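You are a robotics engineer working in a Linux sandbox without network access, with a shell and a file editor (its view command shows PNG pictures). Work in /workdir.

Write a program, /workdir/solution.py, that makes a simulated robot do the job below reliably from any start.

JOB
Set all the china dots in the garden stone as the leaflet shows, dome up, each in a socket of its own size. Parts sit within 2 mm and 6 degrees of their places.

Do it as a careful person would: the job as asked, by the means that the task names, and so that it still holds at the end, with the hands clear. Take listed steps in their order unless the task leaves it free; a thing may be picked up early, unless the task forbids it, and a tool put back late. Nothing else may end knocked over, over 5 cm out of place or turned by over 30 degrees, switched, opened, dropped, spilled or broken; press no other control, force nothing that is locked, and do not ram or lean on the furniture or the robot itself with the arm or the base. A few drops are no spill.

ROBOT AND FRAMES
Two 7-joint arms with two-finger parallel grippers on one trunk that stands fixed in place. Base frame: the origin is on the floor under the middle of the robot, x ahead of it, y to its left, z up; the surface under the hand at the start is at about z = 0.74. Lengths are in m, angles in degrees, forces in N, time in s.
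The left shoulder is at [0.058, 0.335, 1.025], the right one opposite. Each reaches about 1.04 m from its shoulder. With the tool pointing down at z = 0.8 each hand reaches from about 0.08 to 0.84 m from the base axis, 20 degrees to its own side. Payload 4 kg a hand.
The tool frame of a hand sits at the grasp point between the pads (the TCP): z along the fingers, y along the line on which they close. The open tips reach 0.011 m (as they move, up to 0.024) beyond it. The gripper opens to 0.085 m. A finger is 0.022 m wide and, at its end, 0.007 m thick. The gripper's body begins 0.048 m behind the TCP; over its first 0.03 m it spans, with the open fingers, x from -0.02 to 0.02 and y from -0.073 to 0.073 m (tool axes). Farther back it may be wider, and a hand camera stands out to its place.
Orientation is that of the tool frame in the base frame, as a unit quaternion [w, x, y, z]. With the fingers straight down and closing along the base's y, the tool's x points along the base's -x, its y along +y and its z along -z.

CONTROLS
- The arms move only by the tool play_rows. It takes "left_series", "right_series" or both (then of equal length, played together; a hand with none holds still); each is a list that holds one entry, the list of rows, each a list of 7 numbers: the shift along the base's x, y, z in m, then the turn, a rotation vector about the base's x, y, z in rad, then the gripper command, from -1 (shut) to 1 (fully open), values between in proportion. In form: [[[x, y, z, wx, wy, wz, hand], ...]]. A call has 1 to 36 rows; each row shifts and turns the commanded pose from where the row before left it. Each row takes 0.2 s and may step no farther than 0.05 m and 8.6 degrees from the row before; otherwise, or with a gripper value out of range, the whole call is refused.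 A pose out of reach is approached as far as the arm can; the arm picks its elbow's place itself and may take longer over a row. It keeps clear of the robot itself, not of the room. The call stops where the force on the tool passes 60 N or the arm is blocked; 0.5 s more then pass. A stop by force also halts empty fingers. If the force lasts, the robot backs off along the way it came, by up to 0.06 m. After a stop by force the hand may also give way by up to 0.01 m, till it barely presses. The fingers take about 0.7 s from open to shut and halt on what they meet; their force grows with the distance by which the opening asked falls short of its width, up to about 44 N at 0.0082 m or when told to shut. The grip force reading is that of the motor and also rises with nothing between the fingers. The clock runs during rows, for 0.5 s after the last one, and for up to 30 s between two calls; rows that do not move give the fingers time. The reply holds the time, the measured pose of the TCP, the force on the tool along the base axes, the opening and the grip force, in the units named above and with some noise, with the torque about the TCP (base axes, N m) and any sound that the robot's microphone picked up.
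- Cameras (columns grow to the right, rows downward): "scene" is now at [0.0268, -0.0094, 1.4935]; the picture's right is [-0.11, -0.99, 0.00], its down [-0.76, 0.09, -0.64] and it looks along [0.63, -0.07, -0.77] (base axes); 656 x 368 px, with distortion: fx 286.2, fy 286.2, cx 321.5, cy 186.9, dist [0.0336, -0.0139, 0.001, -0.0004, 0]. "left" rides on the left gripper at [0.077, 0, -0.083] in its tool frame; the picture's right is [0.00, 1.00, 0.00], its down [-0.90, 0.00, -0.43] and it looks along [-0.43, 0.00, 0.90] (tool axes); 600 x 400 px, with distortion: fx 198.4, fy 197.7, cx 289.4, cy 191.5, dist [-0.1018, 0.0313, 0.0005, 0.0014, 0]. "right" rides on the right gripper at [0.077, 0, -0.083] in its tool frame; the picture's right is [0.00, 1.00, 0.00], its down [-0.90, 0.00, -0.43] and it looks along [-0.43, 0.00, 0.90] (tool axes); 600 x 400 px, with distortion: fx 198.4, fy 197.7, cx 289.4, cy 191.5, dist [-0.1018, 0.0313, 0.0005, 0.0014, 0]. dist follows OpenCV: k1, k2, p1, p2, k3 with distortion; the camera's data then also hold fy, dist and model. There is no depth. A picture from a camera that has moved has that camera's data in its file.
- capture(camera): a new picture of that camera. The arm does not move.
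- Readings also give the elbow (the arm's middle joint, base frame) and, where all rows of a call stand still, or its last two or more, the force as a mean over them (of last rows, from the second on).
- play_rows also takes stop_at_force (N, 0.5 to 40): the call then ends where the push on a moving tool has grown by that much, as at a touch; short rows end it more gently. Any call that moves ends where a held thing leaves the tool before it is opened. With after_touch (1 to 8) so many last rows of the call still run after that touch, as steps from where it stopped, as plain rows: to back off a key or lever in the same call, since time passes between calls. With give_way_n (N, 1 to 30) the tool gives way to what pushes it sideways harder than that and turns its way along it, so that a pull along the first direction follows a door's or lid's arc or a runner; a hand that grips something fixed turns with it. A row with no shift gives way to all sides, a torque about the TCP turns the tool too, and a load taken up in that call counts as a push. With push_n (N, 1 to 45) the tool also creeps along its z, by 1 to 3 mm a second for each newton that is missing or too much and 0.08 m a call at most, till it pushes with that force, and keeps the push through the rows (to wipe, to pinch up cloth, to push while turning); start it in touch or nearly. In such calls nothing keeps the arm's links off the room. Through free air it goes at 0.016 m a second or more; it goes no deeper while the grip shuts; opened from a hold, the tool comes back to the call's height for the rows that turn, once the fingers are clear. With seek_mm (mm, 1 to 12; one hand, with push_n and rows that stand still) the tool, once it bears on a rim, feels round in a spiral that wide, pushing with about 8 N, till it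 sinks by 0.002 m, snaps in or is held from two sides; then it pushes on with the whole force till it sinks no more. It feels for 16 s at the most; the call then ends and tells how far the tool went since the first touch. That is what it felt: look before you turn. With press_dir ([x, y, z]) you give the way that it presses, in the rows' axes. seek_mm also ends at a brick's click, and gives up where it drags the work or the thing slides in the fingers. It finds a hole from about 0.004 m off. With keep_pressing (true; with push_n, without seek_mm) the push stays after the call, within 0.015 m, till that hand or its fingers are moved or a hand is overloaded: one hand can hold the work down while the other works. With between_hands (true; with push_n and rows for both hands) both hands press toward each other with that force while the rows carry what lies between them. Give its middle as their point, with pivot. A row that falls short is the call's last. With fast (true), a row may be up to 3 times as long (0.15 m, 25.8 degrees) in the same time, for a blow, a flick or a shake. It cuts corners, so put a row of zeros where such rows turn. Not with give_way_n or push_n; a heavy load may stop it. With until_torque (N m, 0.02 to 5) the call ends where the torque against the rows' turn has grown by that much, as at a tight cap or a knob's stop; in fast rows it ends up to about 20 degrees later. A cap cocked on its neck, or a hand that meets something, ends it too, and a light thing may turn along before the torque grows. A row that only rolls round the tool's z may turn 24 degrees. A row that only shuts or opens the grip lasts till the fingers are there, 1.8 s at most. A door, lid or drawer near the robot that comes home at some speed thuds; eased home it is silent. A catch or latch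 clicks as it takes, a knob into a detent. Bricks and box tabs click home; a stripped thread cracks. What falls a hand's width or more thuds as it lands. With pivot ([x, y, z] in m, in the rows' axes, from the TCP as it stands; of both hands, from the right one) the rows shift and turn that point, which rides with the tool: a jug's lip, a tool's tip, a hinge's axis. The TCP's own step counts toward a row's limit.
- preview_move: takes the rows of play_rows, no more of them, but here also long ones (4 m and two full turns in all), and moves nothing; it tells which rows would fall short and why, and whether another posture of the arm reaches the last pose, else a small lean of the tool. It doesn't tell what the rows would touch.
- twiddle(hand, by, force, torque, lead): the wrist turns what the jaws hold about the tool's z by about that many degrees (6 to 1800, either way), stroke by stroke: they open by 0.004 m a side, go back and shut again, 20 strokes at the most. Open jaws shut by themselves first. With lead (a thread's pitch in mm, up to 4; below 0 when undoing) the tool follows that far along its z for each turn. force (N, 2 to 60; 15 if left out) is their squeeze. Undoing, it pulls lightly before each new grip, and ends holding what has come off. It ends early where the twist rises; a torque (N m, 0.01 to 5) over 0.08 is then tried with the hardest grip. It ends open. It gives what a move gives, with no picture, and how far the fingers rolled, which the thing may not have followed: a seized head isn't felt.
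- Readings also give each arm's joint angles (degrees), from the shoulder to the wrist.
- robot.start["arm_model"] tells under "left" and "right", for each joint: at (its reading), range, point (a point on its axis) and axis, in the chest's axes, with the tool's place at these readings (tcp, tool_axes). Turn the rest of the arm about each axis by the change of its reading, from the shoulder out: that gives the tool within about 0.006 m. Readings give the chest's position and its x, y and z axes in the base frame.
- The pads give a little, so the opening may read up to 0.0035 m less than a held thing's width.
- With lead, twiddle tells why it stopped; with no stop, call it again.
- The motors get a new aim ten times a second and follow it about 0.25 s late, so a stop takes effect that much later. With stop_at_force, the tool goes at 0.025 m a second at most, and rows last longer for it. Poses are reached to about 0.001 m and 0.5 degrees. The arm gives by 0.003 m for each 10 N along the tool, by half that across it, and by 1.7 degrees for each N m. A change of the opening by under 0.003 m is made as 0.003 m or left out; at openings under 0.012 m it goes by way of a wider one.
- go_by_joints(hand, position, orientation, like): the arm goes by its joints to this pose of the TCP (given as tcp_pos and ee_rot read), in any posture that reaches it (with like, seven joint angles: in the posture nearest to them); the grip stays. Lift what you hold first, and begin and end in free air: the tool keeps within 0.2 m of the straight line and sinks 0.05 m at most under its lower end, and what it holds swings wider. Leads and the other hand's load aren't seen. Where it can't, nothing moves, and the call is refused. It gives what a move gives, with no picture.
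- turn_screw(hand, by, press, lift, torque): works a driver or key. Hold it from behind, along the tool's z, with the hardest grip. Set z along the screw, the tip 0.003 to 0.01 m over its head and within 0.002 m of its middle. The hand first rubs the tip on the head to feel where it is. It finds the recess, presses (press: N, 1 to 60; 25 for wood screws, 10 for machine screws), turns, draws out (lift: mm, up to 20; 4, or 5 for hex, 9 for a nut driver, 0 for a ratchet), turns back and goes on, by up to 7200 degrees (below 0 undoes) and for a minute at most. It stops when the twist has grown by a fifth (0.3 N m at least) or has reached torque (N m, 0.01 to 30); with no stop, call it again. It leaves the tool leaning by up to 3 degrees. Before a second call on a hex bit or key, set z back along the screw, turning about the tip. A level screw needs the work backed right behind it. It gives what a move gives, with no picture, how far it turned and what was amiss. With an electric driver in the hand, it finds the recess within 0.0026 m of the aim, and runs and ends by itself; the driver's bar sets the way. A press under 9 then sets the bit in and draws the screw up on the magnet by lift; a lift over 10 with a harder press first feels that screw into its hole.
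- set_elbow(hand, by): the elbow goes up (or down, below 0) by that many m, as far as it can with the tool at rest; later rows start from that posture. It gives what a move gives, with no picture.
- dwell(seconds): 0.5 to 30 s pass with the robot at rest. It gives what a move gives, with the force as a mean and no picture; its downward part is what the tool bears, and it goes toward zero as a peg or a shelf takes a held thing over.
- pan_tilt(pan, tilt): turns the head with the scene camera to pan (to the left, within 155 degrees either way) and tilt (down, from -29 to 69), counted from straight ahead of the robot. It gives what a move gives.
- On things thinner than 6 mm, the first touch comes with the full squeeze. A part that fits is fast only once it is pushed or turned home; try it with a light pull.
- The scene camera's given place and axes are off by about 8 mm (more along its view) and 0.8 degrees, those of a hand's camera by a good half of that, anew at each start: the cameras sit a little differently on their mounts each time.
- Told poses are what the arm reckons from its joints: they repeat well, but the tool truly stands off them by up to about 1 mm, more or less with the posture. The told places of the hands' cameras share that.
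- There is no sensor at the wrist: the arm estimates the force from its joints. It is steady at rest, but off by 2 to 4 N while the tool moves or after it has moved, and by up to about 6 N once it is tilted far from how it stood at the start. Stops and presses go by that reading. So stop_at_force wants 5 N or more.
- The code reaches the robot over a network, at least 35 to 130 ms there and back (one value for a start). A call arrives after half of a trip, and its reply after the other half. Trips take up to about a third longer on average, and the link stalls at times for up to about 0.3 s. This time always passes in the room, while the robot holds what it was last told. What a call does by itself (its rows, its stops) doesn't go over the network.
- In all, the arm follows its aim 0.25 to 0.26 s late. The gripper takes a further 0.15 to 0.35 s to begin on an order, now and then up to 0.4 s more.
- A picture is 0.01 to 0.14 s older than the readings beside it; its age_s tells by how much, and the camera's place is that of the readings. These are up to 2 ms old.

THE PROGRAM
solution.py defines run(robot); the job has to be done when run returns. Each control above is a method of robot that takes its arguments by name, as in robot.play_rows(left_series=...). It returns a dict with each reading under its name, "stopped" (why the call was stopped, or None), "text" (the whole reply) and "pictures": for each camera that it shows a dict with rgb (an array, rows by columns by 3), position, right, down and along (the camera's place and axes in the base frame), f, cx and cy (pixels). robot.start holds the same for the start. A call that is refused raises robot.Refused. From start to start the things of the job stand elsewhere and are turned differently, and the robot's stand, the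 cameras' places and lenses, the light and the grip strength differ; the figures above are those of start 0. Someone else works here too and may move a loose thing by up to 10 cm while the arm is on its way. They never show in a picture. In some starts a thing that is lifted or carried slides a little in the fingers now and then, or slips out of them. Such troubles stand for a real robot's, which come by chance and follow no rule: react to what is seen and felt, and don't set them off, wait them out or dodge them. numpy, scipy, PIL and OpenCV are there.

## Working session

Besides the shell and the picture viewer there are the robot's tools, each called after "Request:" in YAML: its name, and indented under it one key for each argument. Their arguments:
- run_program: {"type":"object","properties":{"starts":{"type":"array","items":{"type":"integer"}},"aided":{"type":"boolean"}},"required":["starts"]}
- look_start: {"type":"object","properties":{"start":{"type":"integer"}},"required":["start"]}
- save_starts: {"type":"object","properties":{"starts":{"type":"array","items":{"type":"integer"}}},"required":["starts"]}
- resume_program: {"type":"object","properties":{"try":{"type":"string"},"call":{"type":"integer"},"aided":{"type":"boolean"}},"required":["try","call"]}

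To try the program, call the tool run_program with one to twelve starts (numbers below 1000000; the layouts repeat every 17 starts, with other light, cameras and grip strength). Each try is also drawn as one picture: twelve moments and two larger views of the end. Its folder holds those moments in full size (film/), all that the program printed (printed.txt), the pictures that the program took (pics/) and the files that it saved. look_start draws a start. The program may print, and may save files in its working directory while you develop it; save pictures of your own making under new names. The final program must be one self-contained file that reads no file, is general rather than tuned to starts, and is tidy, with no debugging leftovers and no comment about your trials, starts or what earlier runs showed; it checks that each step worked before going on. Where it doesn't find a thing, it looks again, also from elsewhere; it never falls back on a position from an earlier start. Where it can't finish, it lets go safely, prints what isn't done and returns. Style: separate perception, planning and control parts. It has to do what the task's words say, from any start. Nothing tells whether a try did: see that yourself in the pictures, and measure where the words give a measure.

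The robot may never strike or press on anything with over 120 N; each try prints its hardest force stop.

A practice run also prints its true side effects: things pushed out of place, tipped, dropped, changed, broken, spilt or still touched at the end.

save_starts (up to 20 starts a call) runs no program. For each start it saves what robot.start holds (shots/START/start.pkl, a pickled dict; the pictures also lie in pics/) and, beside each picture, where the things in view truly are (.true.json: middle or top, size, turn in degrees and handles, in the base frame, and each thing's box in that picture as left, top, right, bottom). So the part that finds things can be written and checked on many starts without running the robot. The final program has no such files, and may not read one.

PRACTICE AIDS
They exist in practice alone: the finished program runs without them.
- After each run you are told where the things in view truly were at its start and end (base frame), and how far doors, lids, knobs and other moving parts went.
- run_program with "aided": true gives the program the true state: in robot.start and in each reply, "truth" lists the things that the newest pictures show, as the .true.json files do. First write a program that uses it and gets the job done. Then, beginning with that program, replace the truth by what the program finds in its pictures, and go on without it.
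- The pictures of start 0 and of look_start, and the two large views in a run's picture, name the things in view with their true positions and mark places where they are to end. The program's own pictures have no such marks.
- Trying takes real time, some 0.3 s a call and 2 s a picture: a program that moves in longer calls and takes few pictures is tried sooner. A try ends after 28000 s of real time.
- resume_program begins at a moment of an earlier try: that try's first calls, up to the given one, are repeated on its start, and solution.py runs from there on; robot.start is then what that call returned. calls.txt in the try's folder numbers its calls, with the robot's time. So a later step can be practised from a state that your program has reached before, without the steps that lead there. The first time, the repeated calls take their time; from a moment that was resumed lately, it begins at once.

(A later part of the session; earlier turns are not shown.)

View /tmp/a.png

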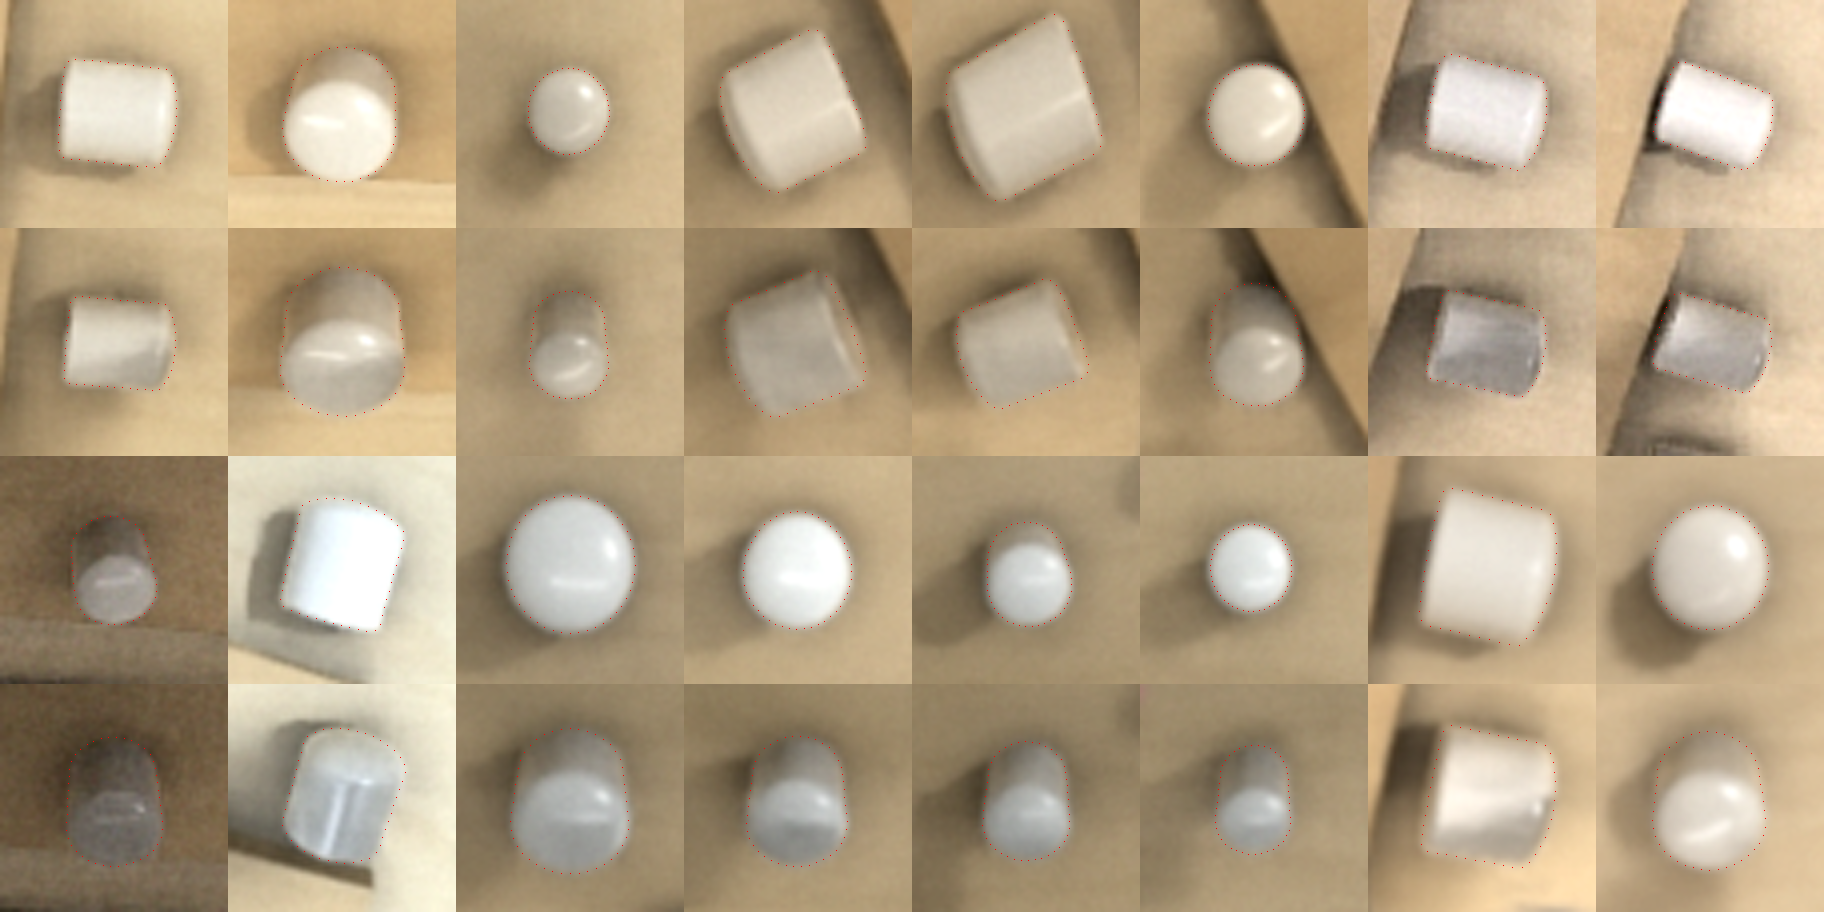

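```bash
cd /workdir && ls && ls src dev runs && wc -l src/* dev/*.py && cat src/a_model.py
```

```text
dev
pics
runs
shots
solution.py
src
start0
tt.py
dev:
ba.pkl
ba.py
ba2.py
base.py
data.py
e1.py
e2.py
e3.py
lay.py
lib.py
mont.py
rec.py
t_fit.py
t_sight.py

runs:
002_start1
003_start0
004_start0
005_start0
006_start0
006_start1
006_start4
007_start11
007_start14
007_start5
007_start9

src:
a_model.py
b_stone.py
c_dots.py
e_arm.py
  165 src/a_model.py
  226 src/b_stone.py
  254 src/c_dots.py
  106 src/e_arm.py
   35 dev/ba.py
   68 dev/ba2.py
   27 dev/base.py
    6 dev/data.py
   20 dev/e1.py
   41 dev/e2.py
   35 dev/e3.py
   23 dev/lay.py
  751 dev/lib.py
    7 dev/mont.py
   48 dev/rec.py
   35 dev/t_fit.py
   22 dev/t_sight.py
 1869 total
"""Set the china dots in the garden stone, dome up, in the leaflet's order (largest first).

Parts of this file: model, perception, planning, control, and the job that uses them.
Lengths are in m, angles in degrees, places in the robot's base frame unless said otherwise.
"""
from dataclasses import dataclass, replace

import cv2
import numpy as np
from scipy.ndimage import map_coordinates
from scipy.spatial.transform import Rotation

# ======================================================================================
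# Model: the kit, the work place and the robot's hands
# ======================================================================================

MM = 0.001
UP = np.array([0.0, 0.0, 1.0])


def mirrored(*quarter):
    """Rows (x, y, value) of a pattern with two mirror axes, from one quarter of it in mm."""
    rows = {(sx * x * MM, sy * y * MM, value) for x, y, value in quarter for sx in (1, -1) for sy in (1, -1)}
    return np.array(sorted(rows))


# Dots by size, in the order of the leaflet's steps: a plain shank under a shallow dome.
SIZE_NAMES = ("largest", "large", "medium", "small", "smallest")
RADII = np.array([12.0, 10.3, 8.8, 7.6, 6.5]) * MM
SHANK = 19.0 * MM
DOME_RISE = 0.32                        # of the radius

# The stone's frame: origin in the middle of its top, y along its length, x away from the robot.
STONE_HALF = np.array([0.106, 0.165])
PAINTED_DISCS = mirrored((0, 0, 31.5 * MM), (72.3, 0, 18.7 * MM), (0, 86.7, 25.6 * MM), (40.1, 16.6, 8.4 * MM),
                         (16.6, 40.1, 8.4 * MM), (51.9, 44.9, 7.9 * MM))
SOCKETS = mirrored((0, 128.7, 0), (25.9, 117.6, 1), (38.3, 95.9, 2), (37.0, 73.5, 3), (27.1, 56.2, 4))
PAINT_RISE = 0.4 * MM
SOCKET_DEPTH = 8.0 * MM

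# What surrounds the stone, in its frame, as (x from, x to, y from, y to).
BOARD = (-0.12, 0.18, -0.40, 0.40)
TABLE = (-0.385, 0.40, -0.63, 0.63)
LEAFLET = (0.192, 0.40, -0.225, 0.225)
LEAFLET_HEIGHT = 0.32
BOARD_BELOW_STONE = 28.0 * MM
TABLE_BELOW_STONE = 37.0 * MM
NOMINAL_TABLE_Z = 0.74

HANDS = ("left", "right")
OUTWARD = {"left": 1.0, "right": -1.0}
SHOULDERS = {hand: np.array([0.058, 0.335 * OUTWARD[hand], 1.025]) for hand in HANDS}
TCP_TO_WRIST = 0.309
ARM_REACH = 0.724                       # shoulder to wrist, with the elbow still a little bent
CAMERA_IN_TOOL = np.array([0.077, 0.0, -0.083])
FULL_OPENING = 0.085
FINGER_HALF_WIDTH = 11.0 * MM


def unit(vector):
    return vector / np.linalg.norm(vector, axis=-1, keepdims=True)


def heading(angle):
    """The level unit vector at this angle from the base's x."""
    return np.array([np.cos(np.radians(angle)), np.sin(np.radians(angle)), 0.0])


def azimuth(vector):
    return float(np.degrees(np.arctan2(vector[1], vector[0])))


def about_z(angle):
    return np.column_stack([heading(angle), heading(angle + 90.0), UP])


def across(axis):
    """Two unit vectors at right angles to a unit axis and to each other."""
    first = unit(np.cross(axis, UP if abs(axis[2]) < 0.9 else heading(0.0)))
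    return first, np.cross(axis, first)


def tip_reach(opening):
    """How far the finger tips stand beyond the TCP: they swing on links."""
    link = 56.8 * MM
    return 24.0 * MM - link + np.sqrt(link ** 2 - (opening / 2 - 5.4 * MM) ** 2)


def box_points(x, y, z, pitch=1.0):
    """Points that fill a box, given by its three spans, at most a pitch apart."""
    spans = [np.linspace(low, high, int(np.ceil(abs(high - low) / pitch)) + 1) for low, high in (x, y, z)]
    return np.stack(np.meshgrid(*spans), axis=-1).reshape(-1, 3)


def finger_ends(opening, pitch=1.0):
    """The two finger ends as points in the tool's frame."""
    tip = tip_reach(opening)
    return [box_points((-FINGER_HALF_WIDTH, FINGER_HALF_WIDTH), (side * opening / 2, side * (opening / 2 + 7.5 * MM)),
                       (tip - 0.037, tip), pitch) for side in (1, -1)]


@dataclass(frozen=True)
class Pose:
    """A tool pose with the closing line level.

    yaw is the way the hand camera faces, not wrapped, so that it also tells the way round for
    the wrist. lean is the fingers' angle from straight down towards that side.
    """
    position: np.ndarray
    yaw: float
    lean: float = 0.0

    @property
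    def axes(self):
        ahead, lean = heading(self.yaw), np.radians(self.lean)
        z = ahead * np.sin(lean) - UP * np.cos(lean)
        y = heading(self.yaw + 90.0)
        return np.column_stack([np.cross(y, z), y, z])

    def shifted(self, shift):
        return replace(self, position=self.position + shift)

    def at_height(self, z):
        return self.shifted((z - self.position[2]) * UP)

    def towards(self, other, part):
        return Pose(self.position + part * (other.position - self.position),
                    self.yaw + part * (other.yaw - self.yaw), self.lean + part * (other.lean - self.lean))


@dataclass(frozen=True)
class StonePose:
    origin: np.ndarray
    yaw: float

    def to_base(self, local):
        return local @ about_z(self.yaw).T + self.origin

    def to_local(self, points):
        return (points - self.origin) @ about_z(self.yaw)

    def socket(self, index):
        """The middle of a socket's mouth."""
        return self.to_base(np.array([*SOCKETS[index, :2], 0.0]))


@dataclass(eq=False)
class Dot:
    middle: np.ndarray                  # of the shank
    axis: np.ndarray                    # from the foot to the dome
    size: int

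    @property
    def radius(self):
        return RADII[self.size]

    @property
    def foot(self):
        return self.middle - self.axis * SHANK / 2

    @property
    def tilt(self):
        return float(np.degrees(np.arccos(np.clip(self.axis[2], -1.0, 1.0))))
```

```bash
cd /workdir && cat src/b_stone.py
```

```text
# ======================================================================================
# Perception
# ======================================================================================

class View:
    """A picture with its camera. mount is the camera's offset (mm, mrad) from its told place."""

    FINGER_ROW = 228                    # a hand camera sees the own fingers from this row on

    def __init__(self, picture, mount=None):
        self.picture = picture
        self.rgb = np.asarray(picture["rgb"], np.float32)
        self.focal = np.array([picture["f"], picture.get("fy", picture["f"])])
        self.centre = np.array([picture["cx"], picture["cy"]])
        self.dist = np.asarray(picture.get("dist", np.zeros(5)), float)
        self.on_hand = mount is not None
        self.grey = self.rgb.mean(axis=2)
        self.fingers = []               # outlines of the own finger ends
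        self.set_mount(np.zeros(6) if mount is None else mount)

    def set_mount(self, mount):
        told = np.column_stack([self.picture[name] for name in ("right", "down", "along")])
        self.origin = np.asarray(self.picture["position"]) + told @ mount[:3] * MM
        self.axes = told @ Rotation.from_rotvec(mount[3:] * 1e-3).as_matrix()

    def project(self, points):
        local = (points - self.origin) @ self.axes
        depth = np.maximum(local[..., 2], 0.3 * np.hypot(local[..., 0], local[..., 1]) + 1e-6)
        x, y = local[..., 0] / depth, local[..., 1] / depth
        k1, k2, p1, p2, k3 = self.dist
        r2 = x * x + y * y
        radial = 1 + r2 * (k1 + r2 * (k2 + r2 * k3))
        bent = np.stack([x * radial + 2 * p1 * x * y + p2 * (r2 + 2 * x * x),
                         y * radial + 2 * p2 * x * y + p1 * (r2 + 2 * y * y)], axis=-1)
        return bent * self.focal + self.centre

    def rays(self, pixels):
        flat = ((np.reshape(pixels, (-1, 1, 2)) - self.centre) / self.focal).astype(float)
        until = (cv2.TERM_CRITERIA_COUNT, 20, 0.0)
        plain = cv2.undistortPointsIter(flat, np.eye(3), self.dist, None, None, until)[:, 0]
        rays = unit(np.column_stack([plain, np.ones(len(plain))])) @ self.axes.T
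        return rays.reshape(*np.shape(pixels)[:-1], 3)

    def on_level(self, pixels, z):
        """Where the pixels' rays meet the level plane at height z."""
        rays = self.rays(pixels)
        return self.origin + rays * (z - self.origin[2]) / np.minimum(rays[..., 2:], -0.02)

    def shows(self, pixels, margin=3.0):
        """Whether pixels lie in the picture and clear of the own gripper."""
        rows, columns = self.grey.shape
        u, v = pixels[..., 0], pixels[..., 1]
        last_row = rows
        if self.on_hand:
            last_row = self.FINGER_ROW + np.clip((np.abs(u - columns / 2) - 115) * 0.7, 0, 100)
        return (u > margin) & (u < columns - 1 - margin) & (v > margin) & (v < last_row - margin)

    def pixel_size(self, point):
        return float((point - self.origin) @ self.axes[:, 2] / self.focal[0])


def sample(image, pixels):
    """Interpolated values of an image at pixel places; pixels has the shape (rows, columns, 2)."""
    return cv2.remap(image, pixels.astype(np.float32), None, cv2.INTER_CUBIC, borderMode=cv2.BORDER_REPLICATE)


STEP = 0.25                             # pixels between the samples of a profile across an edge


def profiles_across(image, pixels, normals, reach):
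    """The image's fall over one pixel along each normal, at offsets up to reach: (offsets, falls)."""
    offsets = np.arange(-reach - 0.5, reach + 0.5 + STEP / 2, STEP)
    values = sample(image, pixels[:, None] + offsets[:, None] * normals[:, None])
    return offsets[2:-2], values[:, :-4] - values[:, 4:]


def peaks(offsets, response):
    """Place and height of each row's highest peak; the height is 0 where it lies at an end."""
    best = response.argmax(axis=1)
    inner = np.clip(best, 1, len(offsets) - 2)
    before, top, after = (response[np.arange(len(best)), inner + k] for k in (-1, 0, 1))
    fine = np.clip(0.5 * (before - after) / np.minimum(before - 2 * top + after, -1e-9), -1, 1)
    return offsets[inner] + STEP * fine, np.where(best == inner, np.maximum(top, 0.0), 0.0)


def robust_step(misses, start, spread, tolerance, weights=1.0, home=0.0):
    """One Gauss-Newton step on misses(x), soft against outliers, with a prior of home +- spread."""
    first = misses(start)
    slopes = np.column_stack([(misses(start + 0.01 * e) - first) / 0.01 for e in np.eye(len(start))])
    prior = 1.0 / np.asarray(spread, float) ** 2
    step = np.zeros(len(start))
    for _ in range(5):
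        w = weights / (1 + ((first + slopes @ step) / tolerance) ** 2)
        step = -np.linalg.solve(slopes.T @ (slopes * w[:, None]) + np.diag(prior),
                                slopes.T @ (w * first) + prior * (start - home))
    return start + step


# ---- the stone -----------------------------------------------------------------------

def stone_pattern(local):
    """+1 on the painted discs, -1 on the bare stone, 0 off it."""
    painted = (np.linalg.norm(local[..., None, :2] - PAINTED_DISCS[:, :2], axis=-1) < PAINTED_DISCS[:, 2]).any(axis=-1)
    return np.where(painted, 1.0, -1.0) * (np.linalg.norm(local[..., :2] / STONE_HALF, axis=-1) < 0.95)


def level_grid(middle, half, pitch):
    steps = np.arange(-round(half / pitch), round(half / pitch) + 1) * pitch
    return middle + np.stack(np.broadcast_arrays(steps[:, None], steps[None, :], 0.0), axis=-1)


def match_stone(view, middle, distance, yaws, pitch):
    """The best match of the painted pattern within a distance of middle: (StonePose, likeness)."""
    grid = level_grid(middle, STONE_HALF[1] + distance, pitch)
    pixels = view.project(grid)
    seen = view.shows(pixels).astype(np.float32)
    light = np.log(np.maximum(sample(view.grey, pixels), 8.0)) * seen
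    patch = level_grid(np.zeros(3), STONE_HALF[1], pitch)
    best = (None, -1.0)
    for yaw in yaws:
        pattern = stone_pattern(patch @ about_z(yaw)).astype(np.float32)
        area = np.abs(pattern)
        count, sum_p, sum_l, sum_ll, sum_lp = (
            cv2.matchTemplate(image, template, cv2.TM_CCORR).astype(float) for image, template in
            ((seen, area), (seen, pattern), (light, area), (light * light, area), (light, pattern)))
        n = np.maximum(count, 1.0)
        spread = np.maximum(n - sum_p ** 2 / n, 1.0) * np.maximum(sum_ll - sum_l ** 2 / n, 0.05 * n)
        likeness = (sum_lp - sum_l * sum_p / n) / np.sqrt(spread) * (count > 0.3 * area.sum())
        i, j = np.unravel_index(likeness.argmax(), likeness.shape)
        if likeness[i, j] > best[1]:
            best = (StonePose(grid[i + len(patch) // 2, j + len(patch) // 2], float(yaw)), float(likeness[i, j]))
    return best


def spot_stone(view):
    """The stone's rough pose from an overview picture, or None."""
    middle = np.array([0.6, 0.0, NOMINAL_TABLE_Z + TABLE_BELOW_STONE])
    rough, _ = match_stone(view, middle, 0.35, np.arange(-90, 90, 6), 4 * MM)
    stone, likeness = match_stone(view, rough.origin, 0.012, rough.yaw + np.arange(-4, 5), 2 * MM)
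    return stone if likeness > 0.65 else None


def disc_rims():
    """Points round the painted discs and their outward directions, in the stone's frame."""
    outward = [np.array([heading(a) for a in np.linspace(0, 360, int(np.sqrt(r / MM) * 8), endpoint=False)])
               for r in PAINTED_DISCS[:, 2]]
    points = [np.array([x, y, PAINT_RISE]) + r * out for (x, y, r), out in zip(PAINTED_DISCS, outward)]
    return np.vstack(points), np.vstack(outward)


RIM_POINTS, RIM_OUTWARD = disc_rims()


@dataclass
class Trace:
    """Edges of the painted discs as found in one view."""
    view: View
    points: np.ndarray
    pixels: np.ndarray
    normals: np.ndarray

    def misses(self, points_in_base):
        return np.sum((self.view.project(points_in_base) - self.pixels) * self.normals, axis=1)


def trace_discs(view, place, reach):
    """Search the discs' edges within reach pixels of where place(points) puts them."""
    pixels = view.project(place(RIM_POINTS))
    along = unit(view.project(place(RIM_POINTS + MM * np.cross(UP, RIM_OUTWARD))) - pixels + 1e-9)
    normals = np.column_stack([-along[:, 1], along[:, 0]])
    outward = view.project(place(RIM_POINTS + MM * RIM_OUTWARD)) - pixels
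    normals *= np.sign(np.sum(normals * outward, axis=1))[:, None]
    offset, strength = peaks(*profiles_across(view.grey, pixels, normals, reach))
    pixels = pixels + offset[:, None] * normals
    beyond = sample(view.grey, (pixels + 2.0 * normals)[:, None])[:, 0]
    good = view.shows(pixels) & (strength > 10.0) & (strength > 0.2 * beyond)
    return Trace(view, RIM_POINTS[good], pixels[good], normals[good])


def fit_stone(view, guess, leeway):
    """Fit the stone to one view: (StonePose, Trace), or None where it isn't seen well.

    leeway is how far (mm) the view's height may be off; it lets the stone tip a little too.
    """
    def placed(x):
        turn = Rotation.from_rotvec(x[3:6] * 1e-3).as_matrix()
        return lambda points: (guess.to_base(points) - guess.origin) @ turn.T + guess.origin + x[:3] * MM

    x = np.zeros(7)
    for reach in (6.0, 4.0, 2.5, 1.5):
        trace = trace_discs(view, placed(x), reach)
        if len(trace.points) < 60:
            return None
        x = robust_step(lambda y: trace.misses(placed(y)(trace.points)) + y[6], x,
                        [20, 20, leeway, leeway, leeway, 100, 0.5], 0.15 * reach + 0.1)
    if np.sum(np.abs(trace.misses(placed(x)(trace.points)) + x[6]) < 0.4) < max(60, 0.6 * len(trace.points)):
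        return None
    return StonePose(guess.origin + x[:3] * MM, guess.yaw + np.degrees(x[5] * 1e-3)), trace


def find_stone(view, guess, distance, leeway):
    """Like fit_stone, for a guess that may be off by some distance."""
    turns = np.arange(-1, 1.1, 0.25) * max(4.0, 100 * distance)
    rough, likeness = match_stone(view, guess.origin, distance, guess.yaw + turns, 1.5 * MM)
    return fit_stone(view, rough, leeway) if likeness > 0.5 else None


def calibrate(traces, guess):
    """A hand camera's mount and the stone's pose, from views with the tool turned and leant."""
    def stone_at(x):
        return StonePose(guess.origin + x[6:9] * MM, guess.yaw + np.degrees(x[9] * 1e-3))

    def misses(x):
        parts = []
        for trace, arm_error in zip(traces, x[11:].reshape(-1, 3)):
            trace.view.set_mount(x[:6])
            parts.append(trace.misses(stone_at(x).to_base(trace.points) + arm_error * MM) + x[10])
        return np.concatenate(parts)

    spread = np.concatenate([[5, 5, 5, 10, 10, 10, 50, 50, 1.5, 200, 0.5], np.full(3 * len(traces), 0.3)])
    x = np.zeros(len(spread))
    for tolerance in (10.0, 2.0, 0.5, 0.3):
        x = robust_step(misses, x, spread, tolerance)
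    return x[:6], stone_at(x), float(np.median(np.abs(misses(x))))
```

```bash
cd /workdir && cat src/c_dots.py src/e_arm.py
```

```text
# ---- the dots ------------------------------------------------------------------------

def in_box(local, box, margin=0.0):
    x, y = local[..., 0], local[..., 1]
    return (x > box[0] - margin) & (x < box[1] + margin) & (y > box[2] - margin) & (y < box[3] + margin)


def on_stone(local, margin=0.0):
    return np.linalg.norm(local[..., :2] / (STONE_HALF + margin), axis=-1) < 1.0


@dataclass
class Bench:
    """The heights of what the dots can rest on. frame is the stone's pose when it was first seen."""
    frame: StonePose
    stone: StonePose

    def height(self, points, margin=0.0):
        """The height under points, with the board and the stone grown by a margin."""
        below = np.where(in_box(self.frame.to_local(points), BOARD, margin), BOARD_BELOW_STONE, TABLE_BELOW_STONE)
        return self.stone.origin[2] - below * ~on_stone(self.stone.to_local(points), margin)

    def heights_near(self, point, margin=6 * MM):
        return sorted({float(self.height(point, m)) for m in (-margin, 0.0, margin)})


def blueness(view):
    """Blue against yellow, whatever the light: china lies between the wood and the stone."""
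    logs = np.log(cv2.GaussianBlur(view.rgb, (0, 0), 0.6) + 4.0)
    return logs[..., 2] - 0.5 * (logs[..., 0] + logs[..., 1])


@dataclass(eq=False)
class Sighting:
    """A white blob that may be a dot. slant is the tangent of the angle that it was seen under."""
    place: np.ndarray
    radius: float
    slant: float


PITCH = 1.25 * MM
STEEPEST_SLANT = 1.25


def rectified(view, z):
    """A grid on the level z under the camera: (points, their pixels, slants, whether seen well)."""
    foot = np.array([*view.origin[:2], z])
    grid = level_grid(foot, min(STEEPEST_SLANT * (view.origin[2] - z) + 0.03, 0.36), PITCH)
    pixels = view.project(grid)
    slant = np.linalg.norm(grid - foot, axis=-1) / (view.origin[2] - z)
    return grid, pixels, slant, view.shows(pixels) & ((grid - view.origin) @ view.axes[:, 2] > 0.02)


def disc_kernel(diameter):
    return cv2.getStructuringElement(cv2.MORPH_ELLIPSE, (2 * round(diameter / PITCH / 2) + 1,) * 2)


def outline(view, points):
    return cv2.convexHull(view.project(points).astype(np.float32))[:, 0]


def covered(view, solids, pixels, grow):
    """Whether the pixels show one of the convex solids, given by their points, or lie close to it."""
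    mask = np.zeros(view.grey.shape, np.uint8)
    for points in solids:
        corners = np.round(outline(view, points)).astype(np.int32)
        cv2.fillConvexPoly(mask, corners, 1)
        cv2.polylines(mask, [corners], True, 1, 2 * grow)
    return cv2.remap(mask, pixels.astype(np.float32), None, cv2.INTER_NEAREST) > 0


def sight_dots_on_wood(view, bench):
    """Blobs that are whiter than the wood round them."""
    grid, pixels, slant, seen = rectified(view, bench.stone.origin[2] - BOARD_BELOW_STONE + 0.015)
    blue = sample(blueness(view), pixels)
    light = np.log(np.maximum(sample(view.grey, pixels), 8.0))
    local = bench.frame.to_local(grid)
    stone_top = np.array([[*(STONE_HALF * heading(a)[:2]), 0.0] for a in range(0, 360, 10)])
    stone = bench.stone.to_base(np.vstack([stone_top, stone_top - BOARD_BELOW_STONE * UP]))
    wood = seen & in_box(local, TABLE, -0.012) & ~in_box(local, LEAFLET, -0.002) & ~covered(view, [stone], pixels, 0)
    blue = np.where(wood, blue, 1.0).astype(np.float32)
    ground = cv2.dilate(cv2.erode(cv2.GaussianBlur(blue, (0, 0), 0.8), disc_kernel(0.032)), disc_kernel(0.032))
    whiter = np.clip(blue - ground, 0.0, 0.4) * wood * (ground < 0.5)
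    smooth = cv2.GaussianBlur(whiter, (0, 0), 3 * MM / PITCH)
    tops = (smooth >= cv2.dilate(smooth, disc_kernel(0.02))) & (smooth > 0.135) & (slant < STEEPEST_SLANT)
    sightings = []
    for i, j in zip(*np.nonzero(tops)):
        near = np.s_[max(i - 24, 0):i + 25, max(j - 24, 0):j + 25]
        mask = cv2.morphologyEx((whiter[near] > 0.45 * smooth[i, j]).astype(np.uint8), cv2.MORPH_OPEN, disc_kernel(0.006))
        labels = cv2.connectedComponents(mask)[1]
        label = labels[i - near[0].start, j - near[1].start]
        if not label:
            continue
        blob = labels == label
        area = blob.sum() * PITCH ** 2
        sweep = 0.5 * SHANK * slant[i, j]
        radius = (np.sqrt(sweep ** 2 + np.pi * area) - sweep) / np.pi
        brighter = np.percentile(light[near][blob], 80) - np.median(light[near][wood[near]])
        place = grid[near][blob].mean(axis=0)
        known = any(np.linalg.norm(other.place - place) < 4 * MM for other in sightings)
        if 3 * MM < radius < 18 * MM and brighter > -0.12 and not known:
            sighting = Sighting(place, float(radius), float(slant[i, j]))
            sighting.dbg = (smooth[i, j], brighter)
            sightings.append(sighting)
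    return sightings


SHAPE = [1.0, 19.0, 0.32, 0.7]
def dot_surface(dot, radius=None):
    """Rings of points on a dot: its chamfered foot, its shank and its dome."""
    r = dot.radius if radius is None else radius
    rings = [(0.0, r - SHAPE[0]*MM), (SHAPE[0]*MM, r)]
    rings += [(SHAPE[1]*MM + SHAPE[2] * r * (1 - part ** 2) ** SHAPE[3], part * r) for part in (1.0, 0.95, 0.8, 0.55, 0.2)]
    angles = np.linspace(0, 2 * np.pi, 36, endpoint=False)[:, None]
    first, second = across(dot.axis)
    circle = np.cos(angles) * first + np.sin(angles) * second
    return np.vstack([dot.foot + up * dot.axis + wide * circle for up, wide in rings])


def silhouette(view, surface, count=48):
    """Evenly spread points of a convex surface on its outline: (points, outward normals in the picture)."""
    pixels = view.project(surface)
    corners = cv2.convexHull(pixels.astype(np.float32), returnPoints=False)[:, 0]
    corners = np.append(corners, corners[0])
    sides = np.diff(pixels[corners], axis=0)
    run = np.concatenate([[0.0], np.cumsum(np.linalg.norm(sides, axis=1))])
    at = (np.arange(count) + 0.5) / count * run[-1]
    side = np.searchsorted(run, at) - 1
    part = ((at - run[side]) / (run[side + 1] - run[side]))[:, None]
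    points = surface[corners[side]] * (1 - part) + surface[corners[side + 1]] * part
    normals = unit(sides[side])[:, ::-1] * [1.0, -1.0]
    return points, normals * np.sign(np.sum(normals * (pixels[corners[side]] - pixels.mean(axis=0))))


class Contrast:
    """What tells a dot from its ground in one view: nearness to the china's colour, and lightness."""

    def __init__(self, view, place):
        self.view = view
        blue = blueness(view)
        spots = view.project(level_grid(place, 6 * MM, 1.5 * MM))
        light, colour = sample(view.grey, spots), sample(blue, spots)
        china = np.median(colour[light >= np.percentile(light, 60)])
        likeness = -np.minimum(np.abs(blue - china - 0.02), 0.3)
        self.image = np.dstack([likeness, np.log(view.grey + 8.0)]).astype(np.float32)

    def edges(self, pixels, normals, reach):
        """Offsets to the dot's edge along the normals and their weights."""
        offsets, falls = profiles_across(self.image, pixels, normals, reach)
        colour, light = falls[..., 0], falls[..., 1]
        if reach > 2.0:
            response = colour + 0.1 * np.maximum(light, 0.0)
        else:
            response = 1.5 * np.maximum(colour, 0.0) + np.maximum(light, 0.0) + 0.7 * np.maximum(-light, 0.0)
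            response *= 0.4
        offset, strength = peaks(offsets, response)
        return offset, np.clip(strength / 0.04, 0.0, 1.0) ** 2 * self.visible(pixels)

    def visible(self, pixels):
        rows, columns = self.view.grey.shape
        seen = (pixels > 2).all(axis=1) & (pixels < [columns - 3, rows - 3]).all(axis=1)
        for polygon in self.view.fingers:
            sides = np.roll(polygon, -1, axis=0) - polygon
            away = pixels[:, None] - polygon
            inside = (sides[:, 0] * away[..., 1] - sides[:, 1] * away[..., 0]) / np.linalg.norm(sides, axis=1)
            seen &= inside.min(axis=1) < -1.5
        return seen


@dataclass
class DotFit:
    dot: Dot
    radius: float
    support: float                      # how much of the outline lies on edges, 0 to 1


def refine_dot(contrasts, dot, radius, reaches, spread, home_z):
    """Pull a dot's outline onto the edges in all views.

    spread: how far the middle (x, y, z in mm), the axis (sideways, then up, in degrees) and the
    radius (mm) may stray. The middle's height is drawn to home_z(radius).
    """
    first_axis = dot.axis
    sideways, upward = across(first_axis)
    x = np.array([*dot.middle / MM, 0.0, 0.0, radius / MM])
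    home = x.copy()

    def dot_at(y):
        return Dot(y[:3] * MM, unit(first_axis + np.tan(np.radians(y[3])) * sideways + np.tan(np.radians(y[4])) * upward),
                   dot.size)

    def traced(reach):
        now, found = dot_at(x), []
        surface = dot_surface(now, x[5] * MM)
        for contrast in contrasts:
            points, normals = silhouette(contrast.view, surface)
            pixels = contrast.view.project(points)
            offset, weight = contrast.edges(pixels, normals, reach)
            gradient = np.einsum("pk,jpk->pj", normals, contrast.view.project(points + MM * np.eye(3)[:, None]) - pixels)
            arm = (points - now.middle) / MM
            radial = (arm - np.outer(arm @ now.axis, now.axis)) / x[5]
            turns = [np.cross(np.cross(now.axis, way), arm) * np.pi / 180 for way in (sideways, upward)]
            slopes = np.column_stack([gradient, *(np.sum(gradient * move, axis=1) for move in (*turns, radial))])
            found.append((slopes, offset, weight, contrast.visible(pixels)))
        return (np.concatenate(column) for column in zip(*found))

    for reach in reaches:
        slopes, offset, weight, _ = traced(reach)
        home[2] = home_z(x[5] * MM) / MM
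        start = x
        x = robust_step(lambda y: slopes @ (y - start) - offset, x, spread, 0.1 + 0.25 * reach, weight, home)
        x[5] = np.clip(x[5], 4.0, 15.0)
    _, offset, weight, seen = traced(1.5)
    support = np.sum(np.sqrt(weight) * np.exp(-(offset / 0.5) ** 2)) / max(seen.sum(), 0.5 * len(seen))
    return DotFit(dot_at(x), x[5] * MM, float(support))


def resting_height(ground, axis, radius):
    """The height of a dot's middle where it stands, lies or stands on its dome."""
    if abs(axis[2]) < 0.5:
        return ground + radius
    return ground + SHANK / 2 + (DOME_RISE * radius if axis[2] < 0 else 0.0)


def size_of(radius):
    return int(np.argmin(np.abs(np.log(RADII / radius))))


def fit_dot(contrasts, sighting, grounds):
    """The best account of a sighted dot: its size, its place, and how it stands or lies."""
    first = contrasts[0].view
    ray = sighting.place - first.origin
    rough = []
    for ground in grounds:
        for axis in [UP] + [heading(angle) for angle in range(0, 180, 30)]:
            radius = float(np.clip(sighting.radius, RADII[-1], RADII[0]))
            middle = first.origin + ray * (resting_height(ground, axis, radius) - first.origin[2]) / ray[2]
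            spread = [9, 9, 1.0, 0.1 if axis[2] else 40, 0.1, 3]
            fit = refine_dot(contrasts, Dot(middle, axis, 0), radius, (6, 4, 3, 2, 1.5), spread,
                             lambda r, g=ground, a=axis: resting_height(g, a, r))
            rough.append((fit, ground))
    rough.sort(key=lambda entry: -entry[0].support)
    fine = []
    for fit, ground in rough[:3] + [entry for entry in rough[3:] if entry[0].dot.tilt < 45][:1]:
        standing = fit.dot.tilt < 45
        for size in np.argsort(np.abs(RADII - fit.radius))[:2]:
            for axis in [UP] if standing else [fit.dot.axis, -fit.dot.axis]:
                middle = fit.dot.middle + (fit.dot.axis - axis) * DOME_RISE * fit.radius / 4
                spread = [9, 9, 0.5, 0.1 if standing else 20, 0.1, 0.01]
                fine.append(refine_dot(contrasts, Dot(middle, axis, int(size)), RADII[size], (2, 1.5, 1.5), spread,
                                       lambda r, g=ground, a=axis: resting_height(g, a, r)))
    return sorted(fine, key=lambda fit: -fit.support)


# ======================================================================================
# Control
# ======================================================================================

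class Arm:
    """One arm with its gripper and camera. It keeps track of the pose that the arm aims at."""

    ROW_TURN = 8.0
    MAX_ROWS = 36

    def __init__(self, robot, hand):
        self.robot, self.hand = robot, hand
        self.reading = robot.start
        self.mount = np.zeros(6)
        self.stone = None               # the stone's pose as this arm reckons it
        self.asked_opening = FULL_OPENING
        self.aim_position, self.aim_axes = self.position, self.axes
        self.pose = self._measured_pose(0.0)

    @property
    def position(self):
        return np.array(self.reading[self.hand + "_tcp_pos"], float)

    @property
    def axes(self):
        w, x, y, z = self.reading[self.hand + "_ee_rot"]
        return Rotation.from_quat([x, y, z, w]).as_matrix()

    @property
    def opening(self):
        return self.reading[self.hand + "_opening"]

    def look(self):
        return View(self.robot.capture(camera=self.hand)["pictures"][self.hand], self.mount)

    def _measured_pose(self, near_yaw):
        axes = self.axes
        yaw = near_yaw + (azimuth(axes[:, 1]) - 90.0 - near_yaw + 180.0) % 360.0 - 180.0
        return Pose(self.position, yaw, float(np.degrees(np.arctan2(axes[:, 2] @ heading(yaw), -axes[2, 2]))))

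    def _steps(self, path, row_length, row_turn):
        steps, last = [], self.pose
        for pose in path:
            turn = np.hypot(pose.yaw - last.yaw, pose.lean - last.lean)
            count = int(np.ceil(max(np.linalg.norm(pose.position - last.position) / row_length, turn / row_turn, 1)))
            steps += [last.towards(pose, (k + 1) / count) for k in range(count)]
            last = pose
        return steps

    def _rows(self, steps):
        rows, position, axes = [], self.aim_position, self.aim_axes
        grip = 2 * self.asked_opening / FULL_OPENING - 1
        for step in steps:
            turn = Rotation.from_matrix(step.axes @ axes.T).as_rotvec()
            rows.append([float(value) for value in (*(step.position - position), *turn, grip)])
            position, axes = step.position, step.axes
        return rows

    def _play(self, rows, **options):
        self.reading = self.robot.play_rows(**{self.hand + "_series": [rows]}, **options)

    def _rest_where_it_is(self, near_yaw):
        self.aim_position, self.aim_axes = self.position, self.axes
        self.pose = self._measured_pose(near_yaw)

    def can_follow(self, path):
        """Whether the arm can take this path from where it is; nothing moves."""
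        reply = self.robot.preview_move(**{self.hand + "_series": [self._rows(self._steps(path, 0.5, 45.0))]})
        return "short" not in reply["text"]

    def move(self, *path, row_length=0.04):
        """Go through the poses in turn; returns whether the last one was reached."""
        steps = self._steps(path, row_length, self.ROW_TURN)
        steps.append(steps[-1])
        for first in range(0, len(steps), self.MAX_ROWS):
            part = steps[first:first + self.MAX_ROWS]
            self._play(self._rows(part))
            miss = self.position - part[-1].position
            twist = Rotation.from_matrix(self.axes @ part[-1].axes.T).as_rotvec()
            if self.reading["stopped"] or np.linalg.norm(miss) > 4 * MM or np.degrees(np.linalg.norm(twist)) > 2.5:
                nearest = min(part, key=lambda step: np.linalg.norm(step.axes - self.axes))
                self._rest_where_it_is(nearest.yaw)
                return False
            self.pose = part[-1]
            self.aim_position = self.pose.position + 0.25 * miss
            self.aim_axes = Rotation.from_rotvec(0.25 * twist).as_matrix() @ self.pose.axes
        return True

    def feel(self, pose, force):
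        """Go slowly and straight to a pose; returns whether a touch of this force ended the move."""
        start = self.pose
        steps = self._steps([pose], max(3 * MM, np.linalg.norm(pose.position - start.position) / 30), self.ROW_TURN)
        self._play(self._rows(steps), stop_at_force=force)
        line = pose.position - start.position
        touched = bool(self.reading["stopped"])
        part = (self.position - start.position) @ line / (line @ line) if touched else 1.0
        self.pose = start.towards(pose, part)
        self.aim_position, self.aim_axes = self.pose.position, steps[-1].axes
        return touched

    def set_opening(self, opening):
        """Drive the fingers to an opening (0 grips) and wait for them."""
        self.asked_opening = opening
        self._play([[0.0] * 6 + [2 * opening / FULL_OPENING - 1]])
```

```bash
cd /workdir && cat dev/rec.py dev/data.py dev/t_fit.py dev/mont.py
```

```text
import pickle as _pickle
def _collect(robot):
    arms={h:Arm(robot,h) for h in HANDS}; log=[]
    truth={}
    def note(r):
        for t in r.get('truth',[]): truth[(t['name'],tuple(t['centre']))]=t
    note(robot.start)
    def look(a,tag,**kw):
        v=a.look(); log.append(dict(hand=a.hand,tag=tag,pic=v.picture,pose=(a.pose.position,a.pose.yaw,a.pose.lean),tcp=a.position,axes=a.axes,J=a.reading[a.hand+'_joint angles'],**kw)); return v
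    def reach(h,p): return np.linalg.norm(p.position-TCP_TO_WRIST*p.axes[:,2]-SHOULDERS[h])<ARM_REACH
    def neutral(h,p): return azimuth(p-SHOULDERS[h])+10*OUTWARD[h]
    def cam_at(h,c,dyaw=0,lean=0):
        for back in np.arange(0,.3,.01):
            cc=c-back*heading(azimuth(c-SHOULDERS[h]))
            for l in np.arange(0,26,5) if dyaw==0 else [0]:
                p=Pose(np.zeros(3),neutral(h,cc)+dyaw*OUTWARD[h],lean+l); p=p.shifted(cc-p.axes@CAMERA_IN_TOOL)
                if reach(h,p) and st.to_local(p.position)[0]<0.16: return p
    def go(a,p):
        ok=a.move(p)
        if not ok: print('FAILED',a.hand,p,a.reading['stopped'],a.reading[a.hand+'_joint angles'])
    st=spot_stone(View(robot.start['pictures']['scene'])); print(st)
    park={h:Pose(np.array([.36,.42*OUTWARD[h],.98]),35*OUTWARD[h]) for h in HANDS}
    for h in HANDS: go(arms[h],park[h])
    log.append(dict(tag='scene',hand='scene',pic=robot.capture(camera='scene')['pictures']['scene']))
    cal={}
    for h in HANDS:
        a=arms[h]; s=OUTWARD[h]; tr=[]
        for x,y,z,dyaw,lean in [(-.05,.04,.20,0,0),(-.04,.06,.145,0,0),(-.13,.06,.145,0,28),(-.03,.02,.16,70,0),(0.02,.05,.16,150,0),(-.02,.07,.19,0,-18)]:
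            go(a,cam_at(h,st.to_base(np.array([x,y*s,z])),dyaw,lean)); v=look(a,'cal')
            f=find_stone(v,st,.03,8)
            if f: tr.append(f[1])
        a.mount,a.stone,q=calibrate(tr,st); print(h,len(tr),np.round(a.mount,2),a.stone,q); cal[h]=(a.mount,a.stone.origin,a.stone.yaw)
        for x,y in [(-.04,.15),(-.04,.38),(-.24,.38),(-.24,.10)]:
            go(a,cam_at(h,st.to_base(np.array([x,y*s,.23])))); look(a,'survey')
        a.set_opening(0.042)
        T=[t for t in truth.values() if st.to_local(np.array(t['centre']))[1]*s>0]
        T.sort(key=lambda t:-t['tilt'])
        for t in T[:2]+T[2::2]:
            c=np.array(t['centre'])
            go(a,cam_at(h,np.array([c[0],c[1],.915]))); look(a,'A',t=t)
            for l in np.arange(0,40,5):
                p=Pose(np.zeros(3),neutral(h,c),l); p=p.shifted(c-p.axes[:,2]*.052)
                if reach(h,p): break
            go(a,p.at_height(.832)); go(a,p); look(a,'B',t=t); go(a,p.at_height(.832))
        go(a,park[h])
    _pickle.dump(dict(log=log,cal=cal,truth=list(truth.values())),open('log.pkl','wb'))
run=_collect
import pickle,glob
def load():
    D={}
    for f in sorted(glob.glob('runs/00[67]_start*/log.pkl')):
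        D[int(f.split('start')[1].split('/')[0])]=pickle.load(open(f,'rb'))
    return D
import sys,time; sys.path.insert(0,'dev')
import lib
from lib import *; from data import load
def pairs():
    D=load()
    for s,d in D.items():
        L=d['log']
        for li,l in enumerate(L):
            if l['tag']!='A': continue
            m,o,y=d['cal'][l['hand']]; st=StonePose(o,y); b=Bench(st,st); V=[]
            for k in (l,L[li+1]):
                v=View(k['pic'],m); v.fingers=[outline(v,k['tcp']+f@k['axes'].T) for f in finger_ends(.042)]; V.append(v)
            c=np.array(l['t']['centre']); S=sight_dots_on_wood(V[0],b)
            S=[g for g in S if np.linalg.norm((g.place-c)[:2])<.015]
            if not S: print('none',s,li); continue
            yield s,li,l['t'],b,V,S[0]
def draw(v,dot,r=None,half=28,sc=4):
    c=np.round(v.project(dot.middle)).astype(int); im=cv2.getRectSubPix(v.rgb,(2*half+1,2*half+1),tuple(map(float,c)))
    im=cv2.resize(np.clip(im*1.15,0,255).astype(np.uint8),None,fx=sc,fy=sc,interpolation=cv2.INTER_CUBIC)
    p,_=silhouette(v,dot_surface(dot,r))
    for u in (v.project(p)-c+half+.5)*sc-.5: cv2.circle(im,tuple(np.round(u).astype(int).tolist()),0,(255,0,0),-1)
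    return im
if __name__=='__main__':
    ims=[];R={};t0=time.time();n=0;E=[]
    for s,li,t,b,V,g in pairs():
        C=[Contrast(v,g.place) for v in V]; F=fit_dot(C,g,b.heights_near(g.place)); f=F[0]; n+=1
        sz=SIZE_NAMES.index(t['name'].split()[0]); d=f.dot; H=SHANK+DOME_RISE*d.radius
        e=(d.foot+d.axis*H/2-t['centre'])*1e3; E.append(e)
        oth=[x for x in F if x.dot.size!=d.size or x.dot.axis@d.axis<.8]
        loc=b.frame.to_local(d.middle); out=np.array([-1,0,0]) if abs(loc[1])<.4 else np.array([0,np.sign(loc[1]),0])
        bad=d.size!=sz or abs(d.tilt-t['tilt'])>20
        if bad or t['tilt']>45 or f.support<.7: print(s,li,sz,d.size,t['tilt'],'az',round(azimuth(d.axis)),'out',round(d.axis@out,2),np.round(e,1),round(f.support,2),round(oth[0].support,2),oth[0].dot.size,'BAD'*bad); ims.append(np.vstack([draw(v,d) for v in V]))
        fr=refine_dot(C,d,d.radius,(1.5,1.5),[9,9,.5,.1 if d.tilt<45 else 20,.1,3],lambda r:d.middle[2]); R.setdefault((sz,t['tilt']>45),[]).append(fr.radius*1e3)
    print(n,(time.time()-t0)/n,np.mean(E,0),np.std(E,0)); print({k:(round(np.median(v),2),round(np.std(v),2)) for k,v in sorted(R.items())})
    ims=ims[:16]; ims+=[ims[0]*0]*(-len(ims)%8); cv2.imwrite('/tmp/a.png',np.vstack([np.hstack(ims[i:i+8]) for i in range(0,len(ims),8)])[...,::-1])
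import sys
from PIL import Image
out=sys.argv[1]; cols=int(sys.argv[2]); sc=float(sys.argv[3]); ims=[Image.open(f).convert('RGB') for f in sys.argv[4:]]
w,h=int(ims[0].width*sc),int(ims[0].height*sc)
M=Image.new('RGB',(w*cols,h*((len(ims)+cols-1)//cols)))
for i,im in enumerate(ims): M.paste(im.resize((w,h),Image.LANCZOS),(w*(i%cols),h*(i//cols)))
M.save(out)
```

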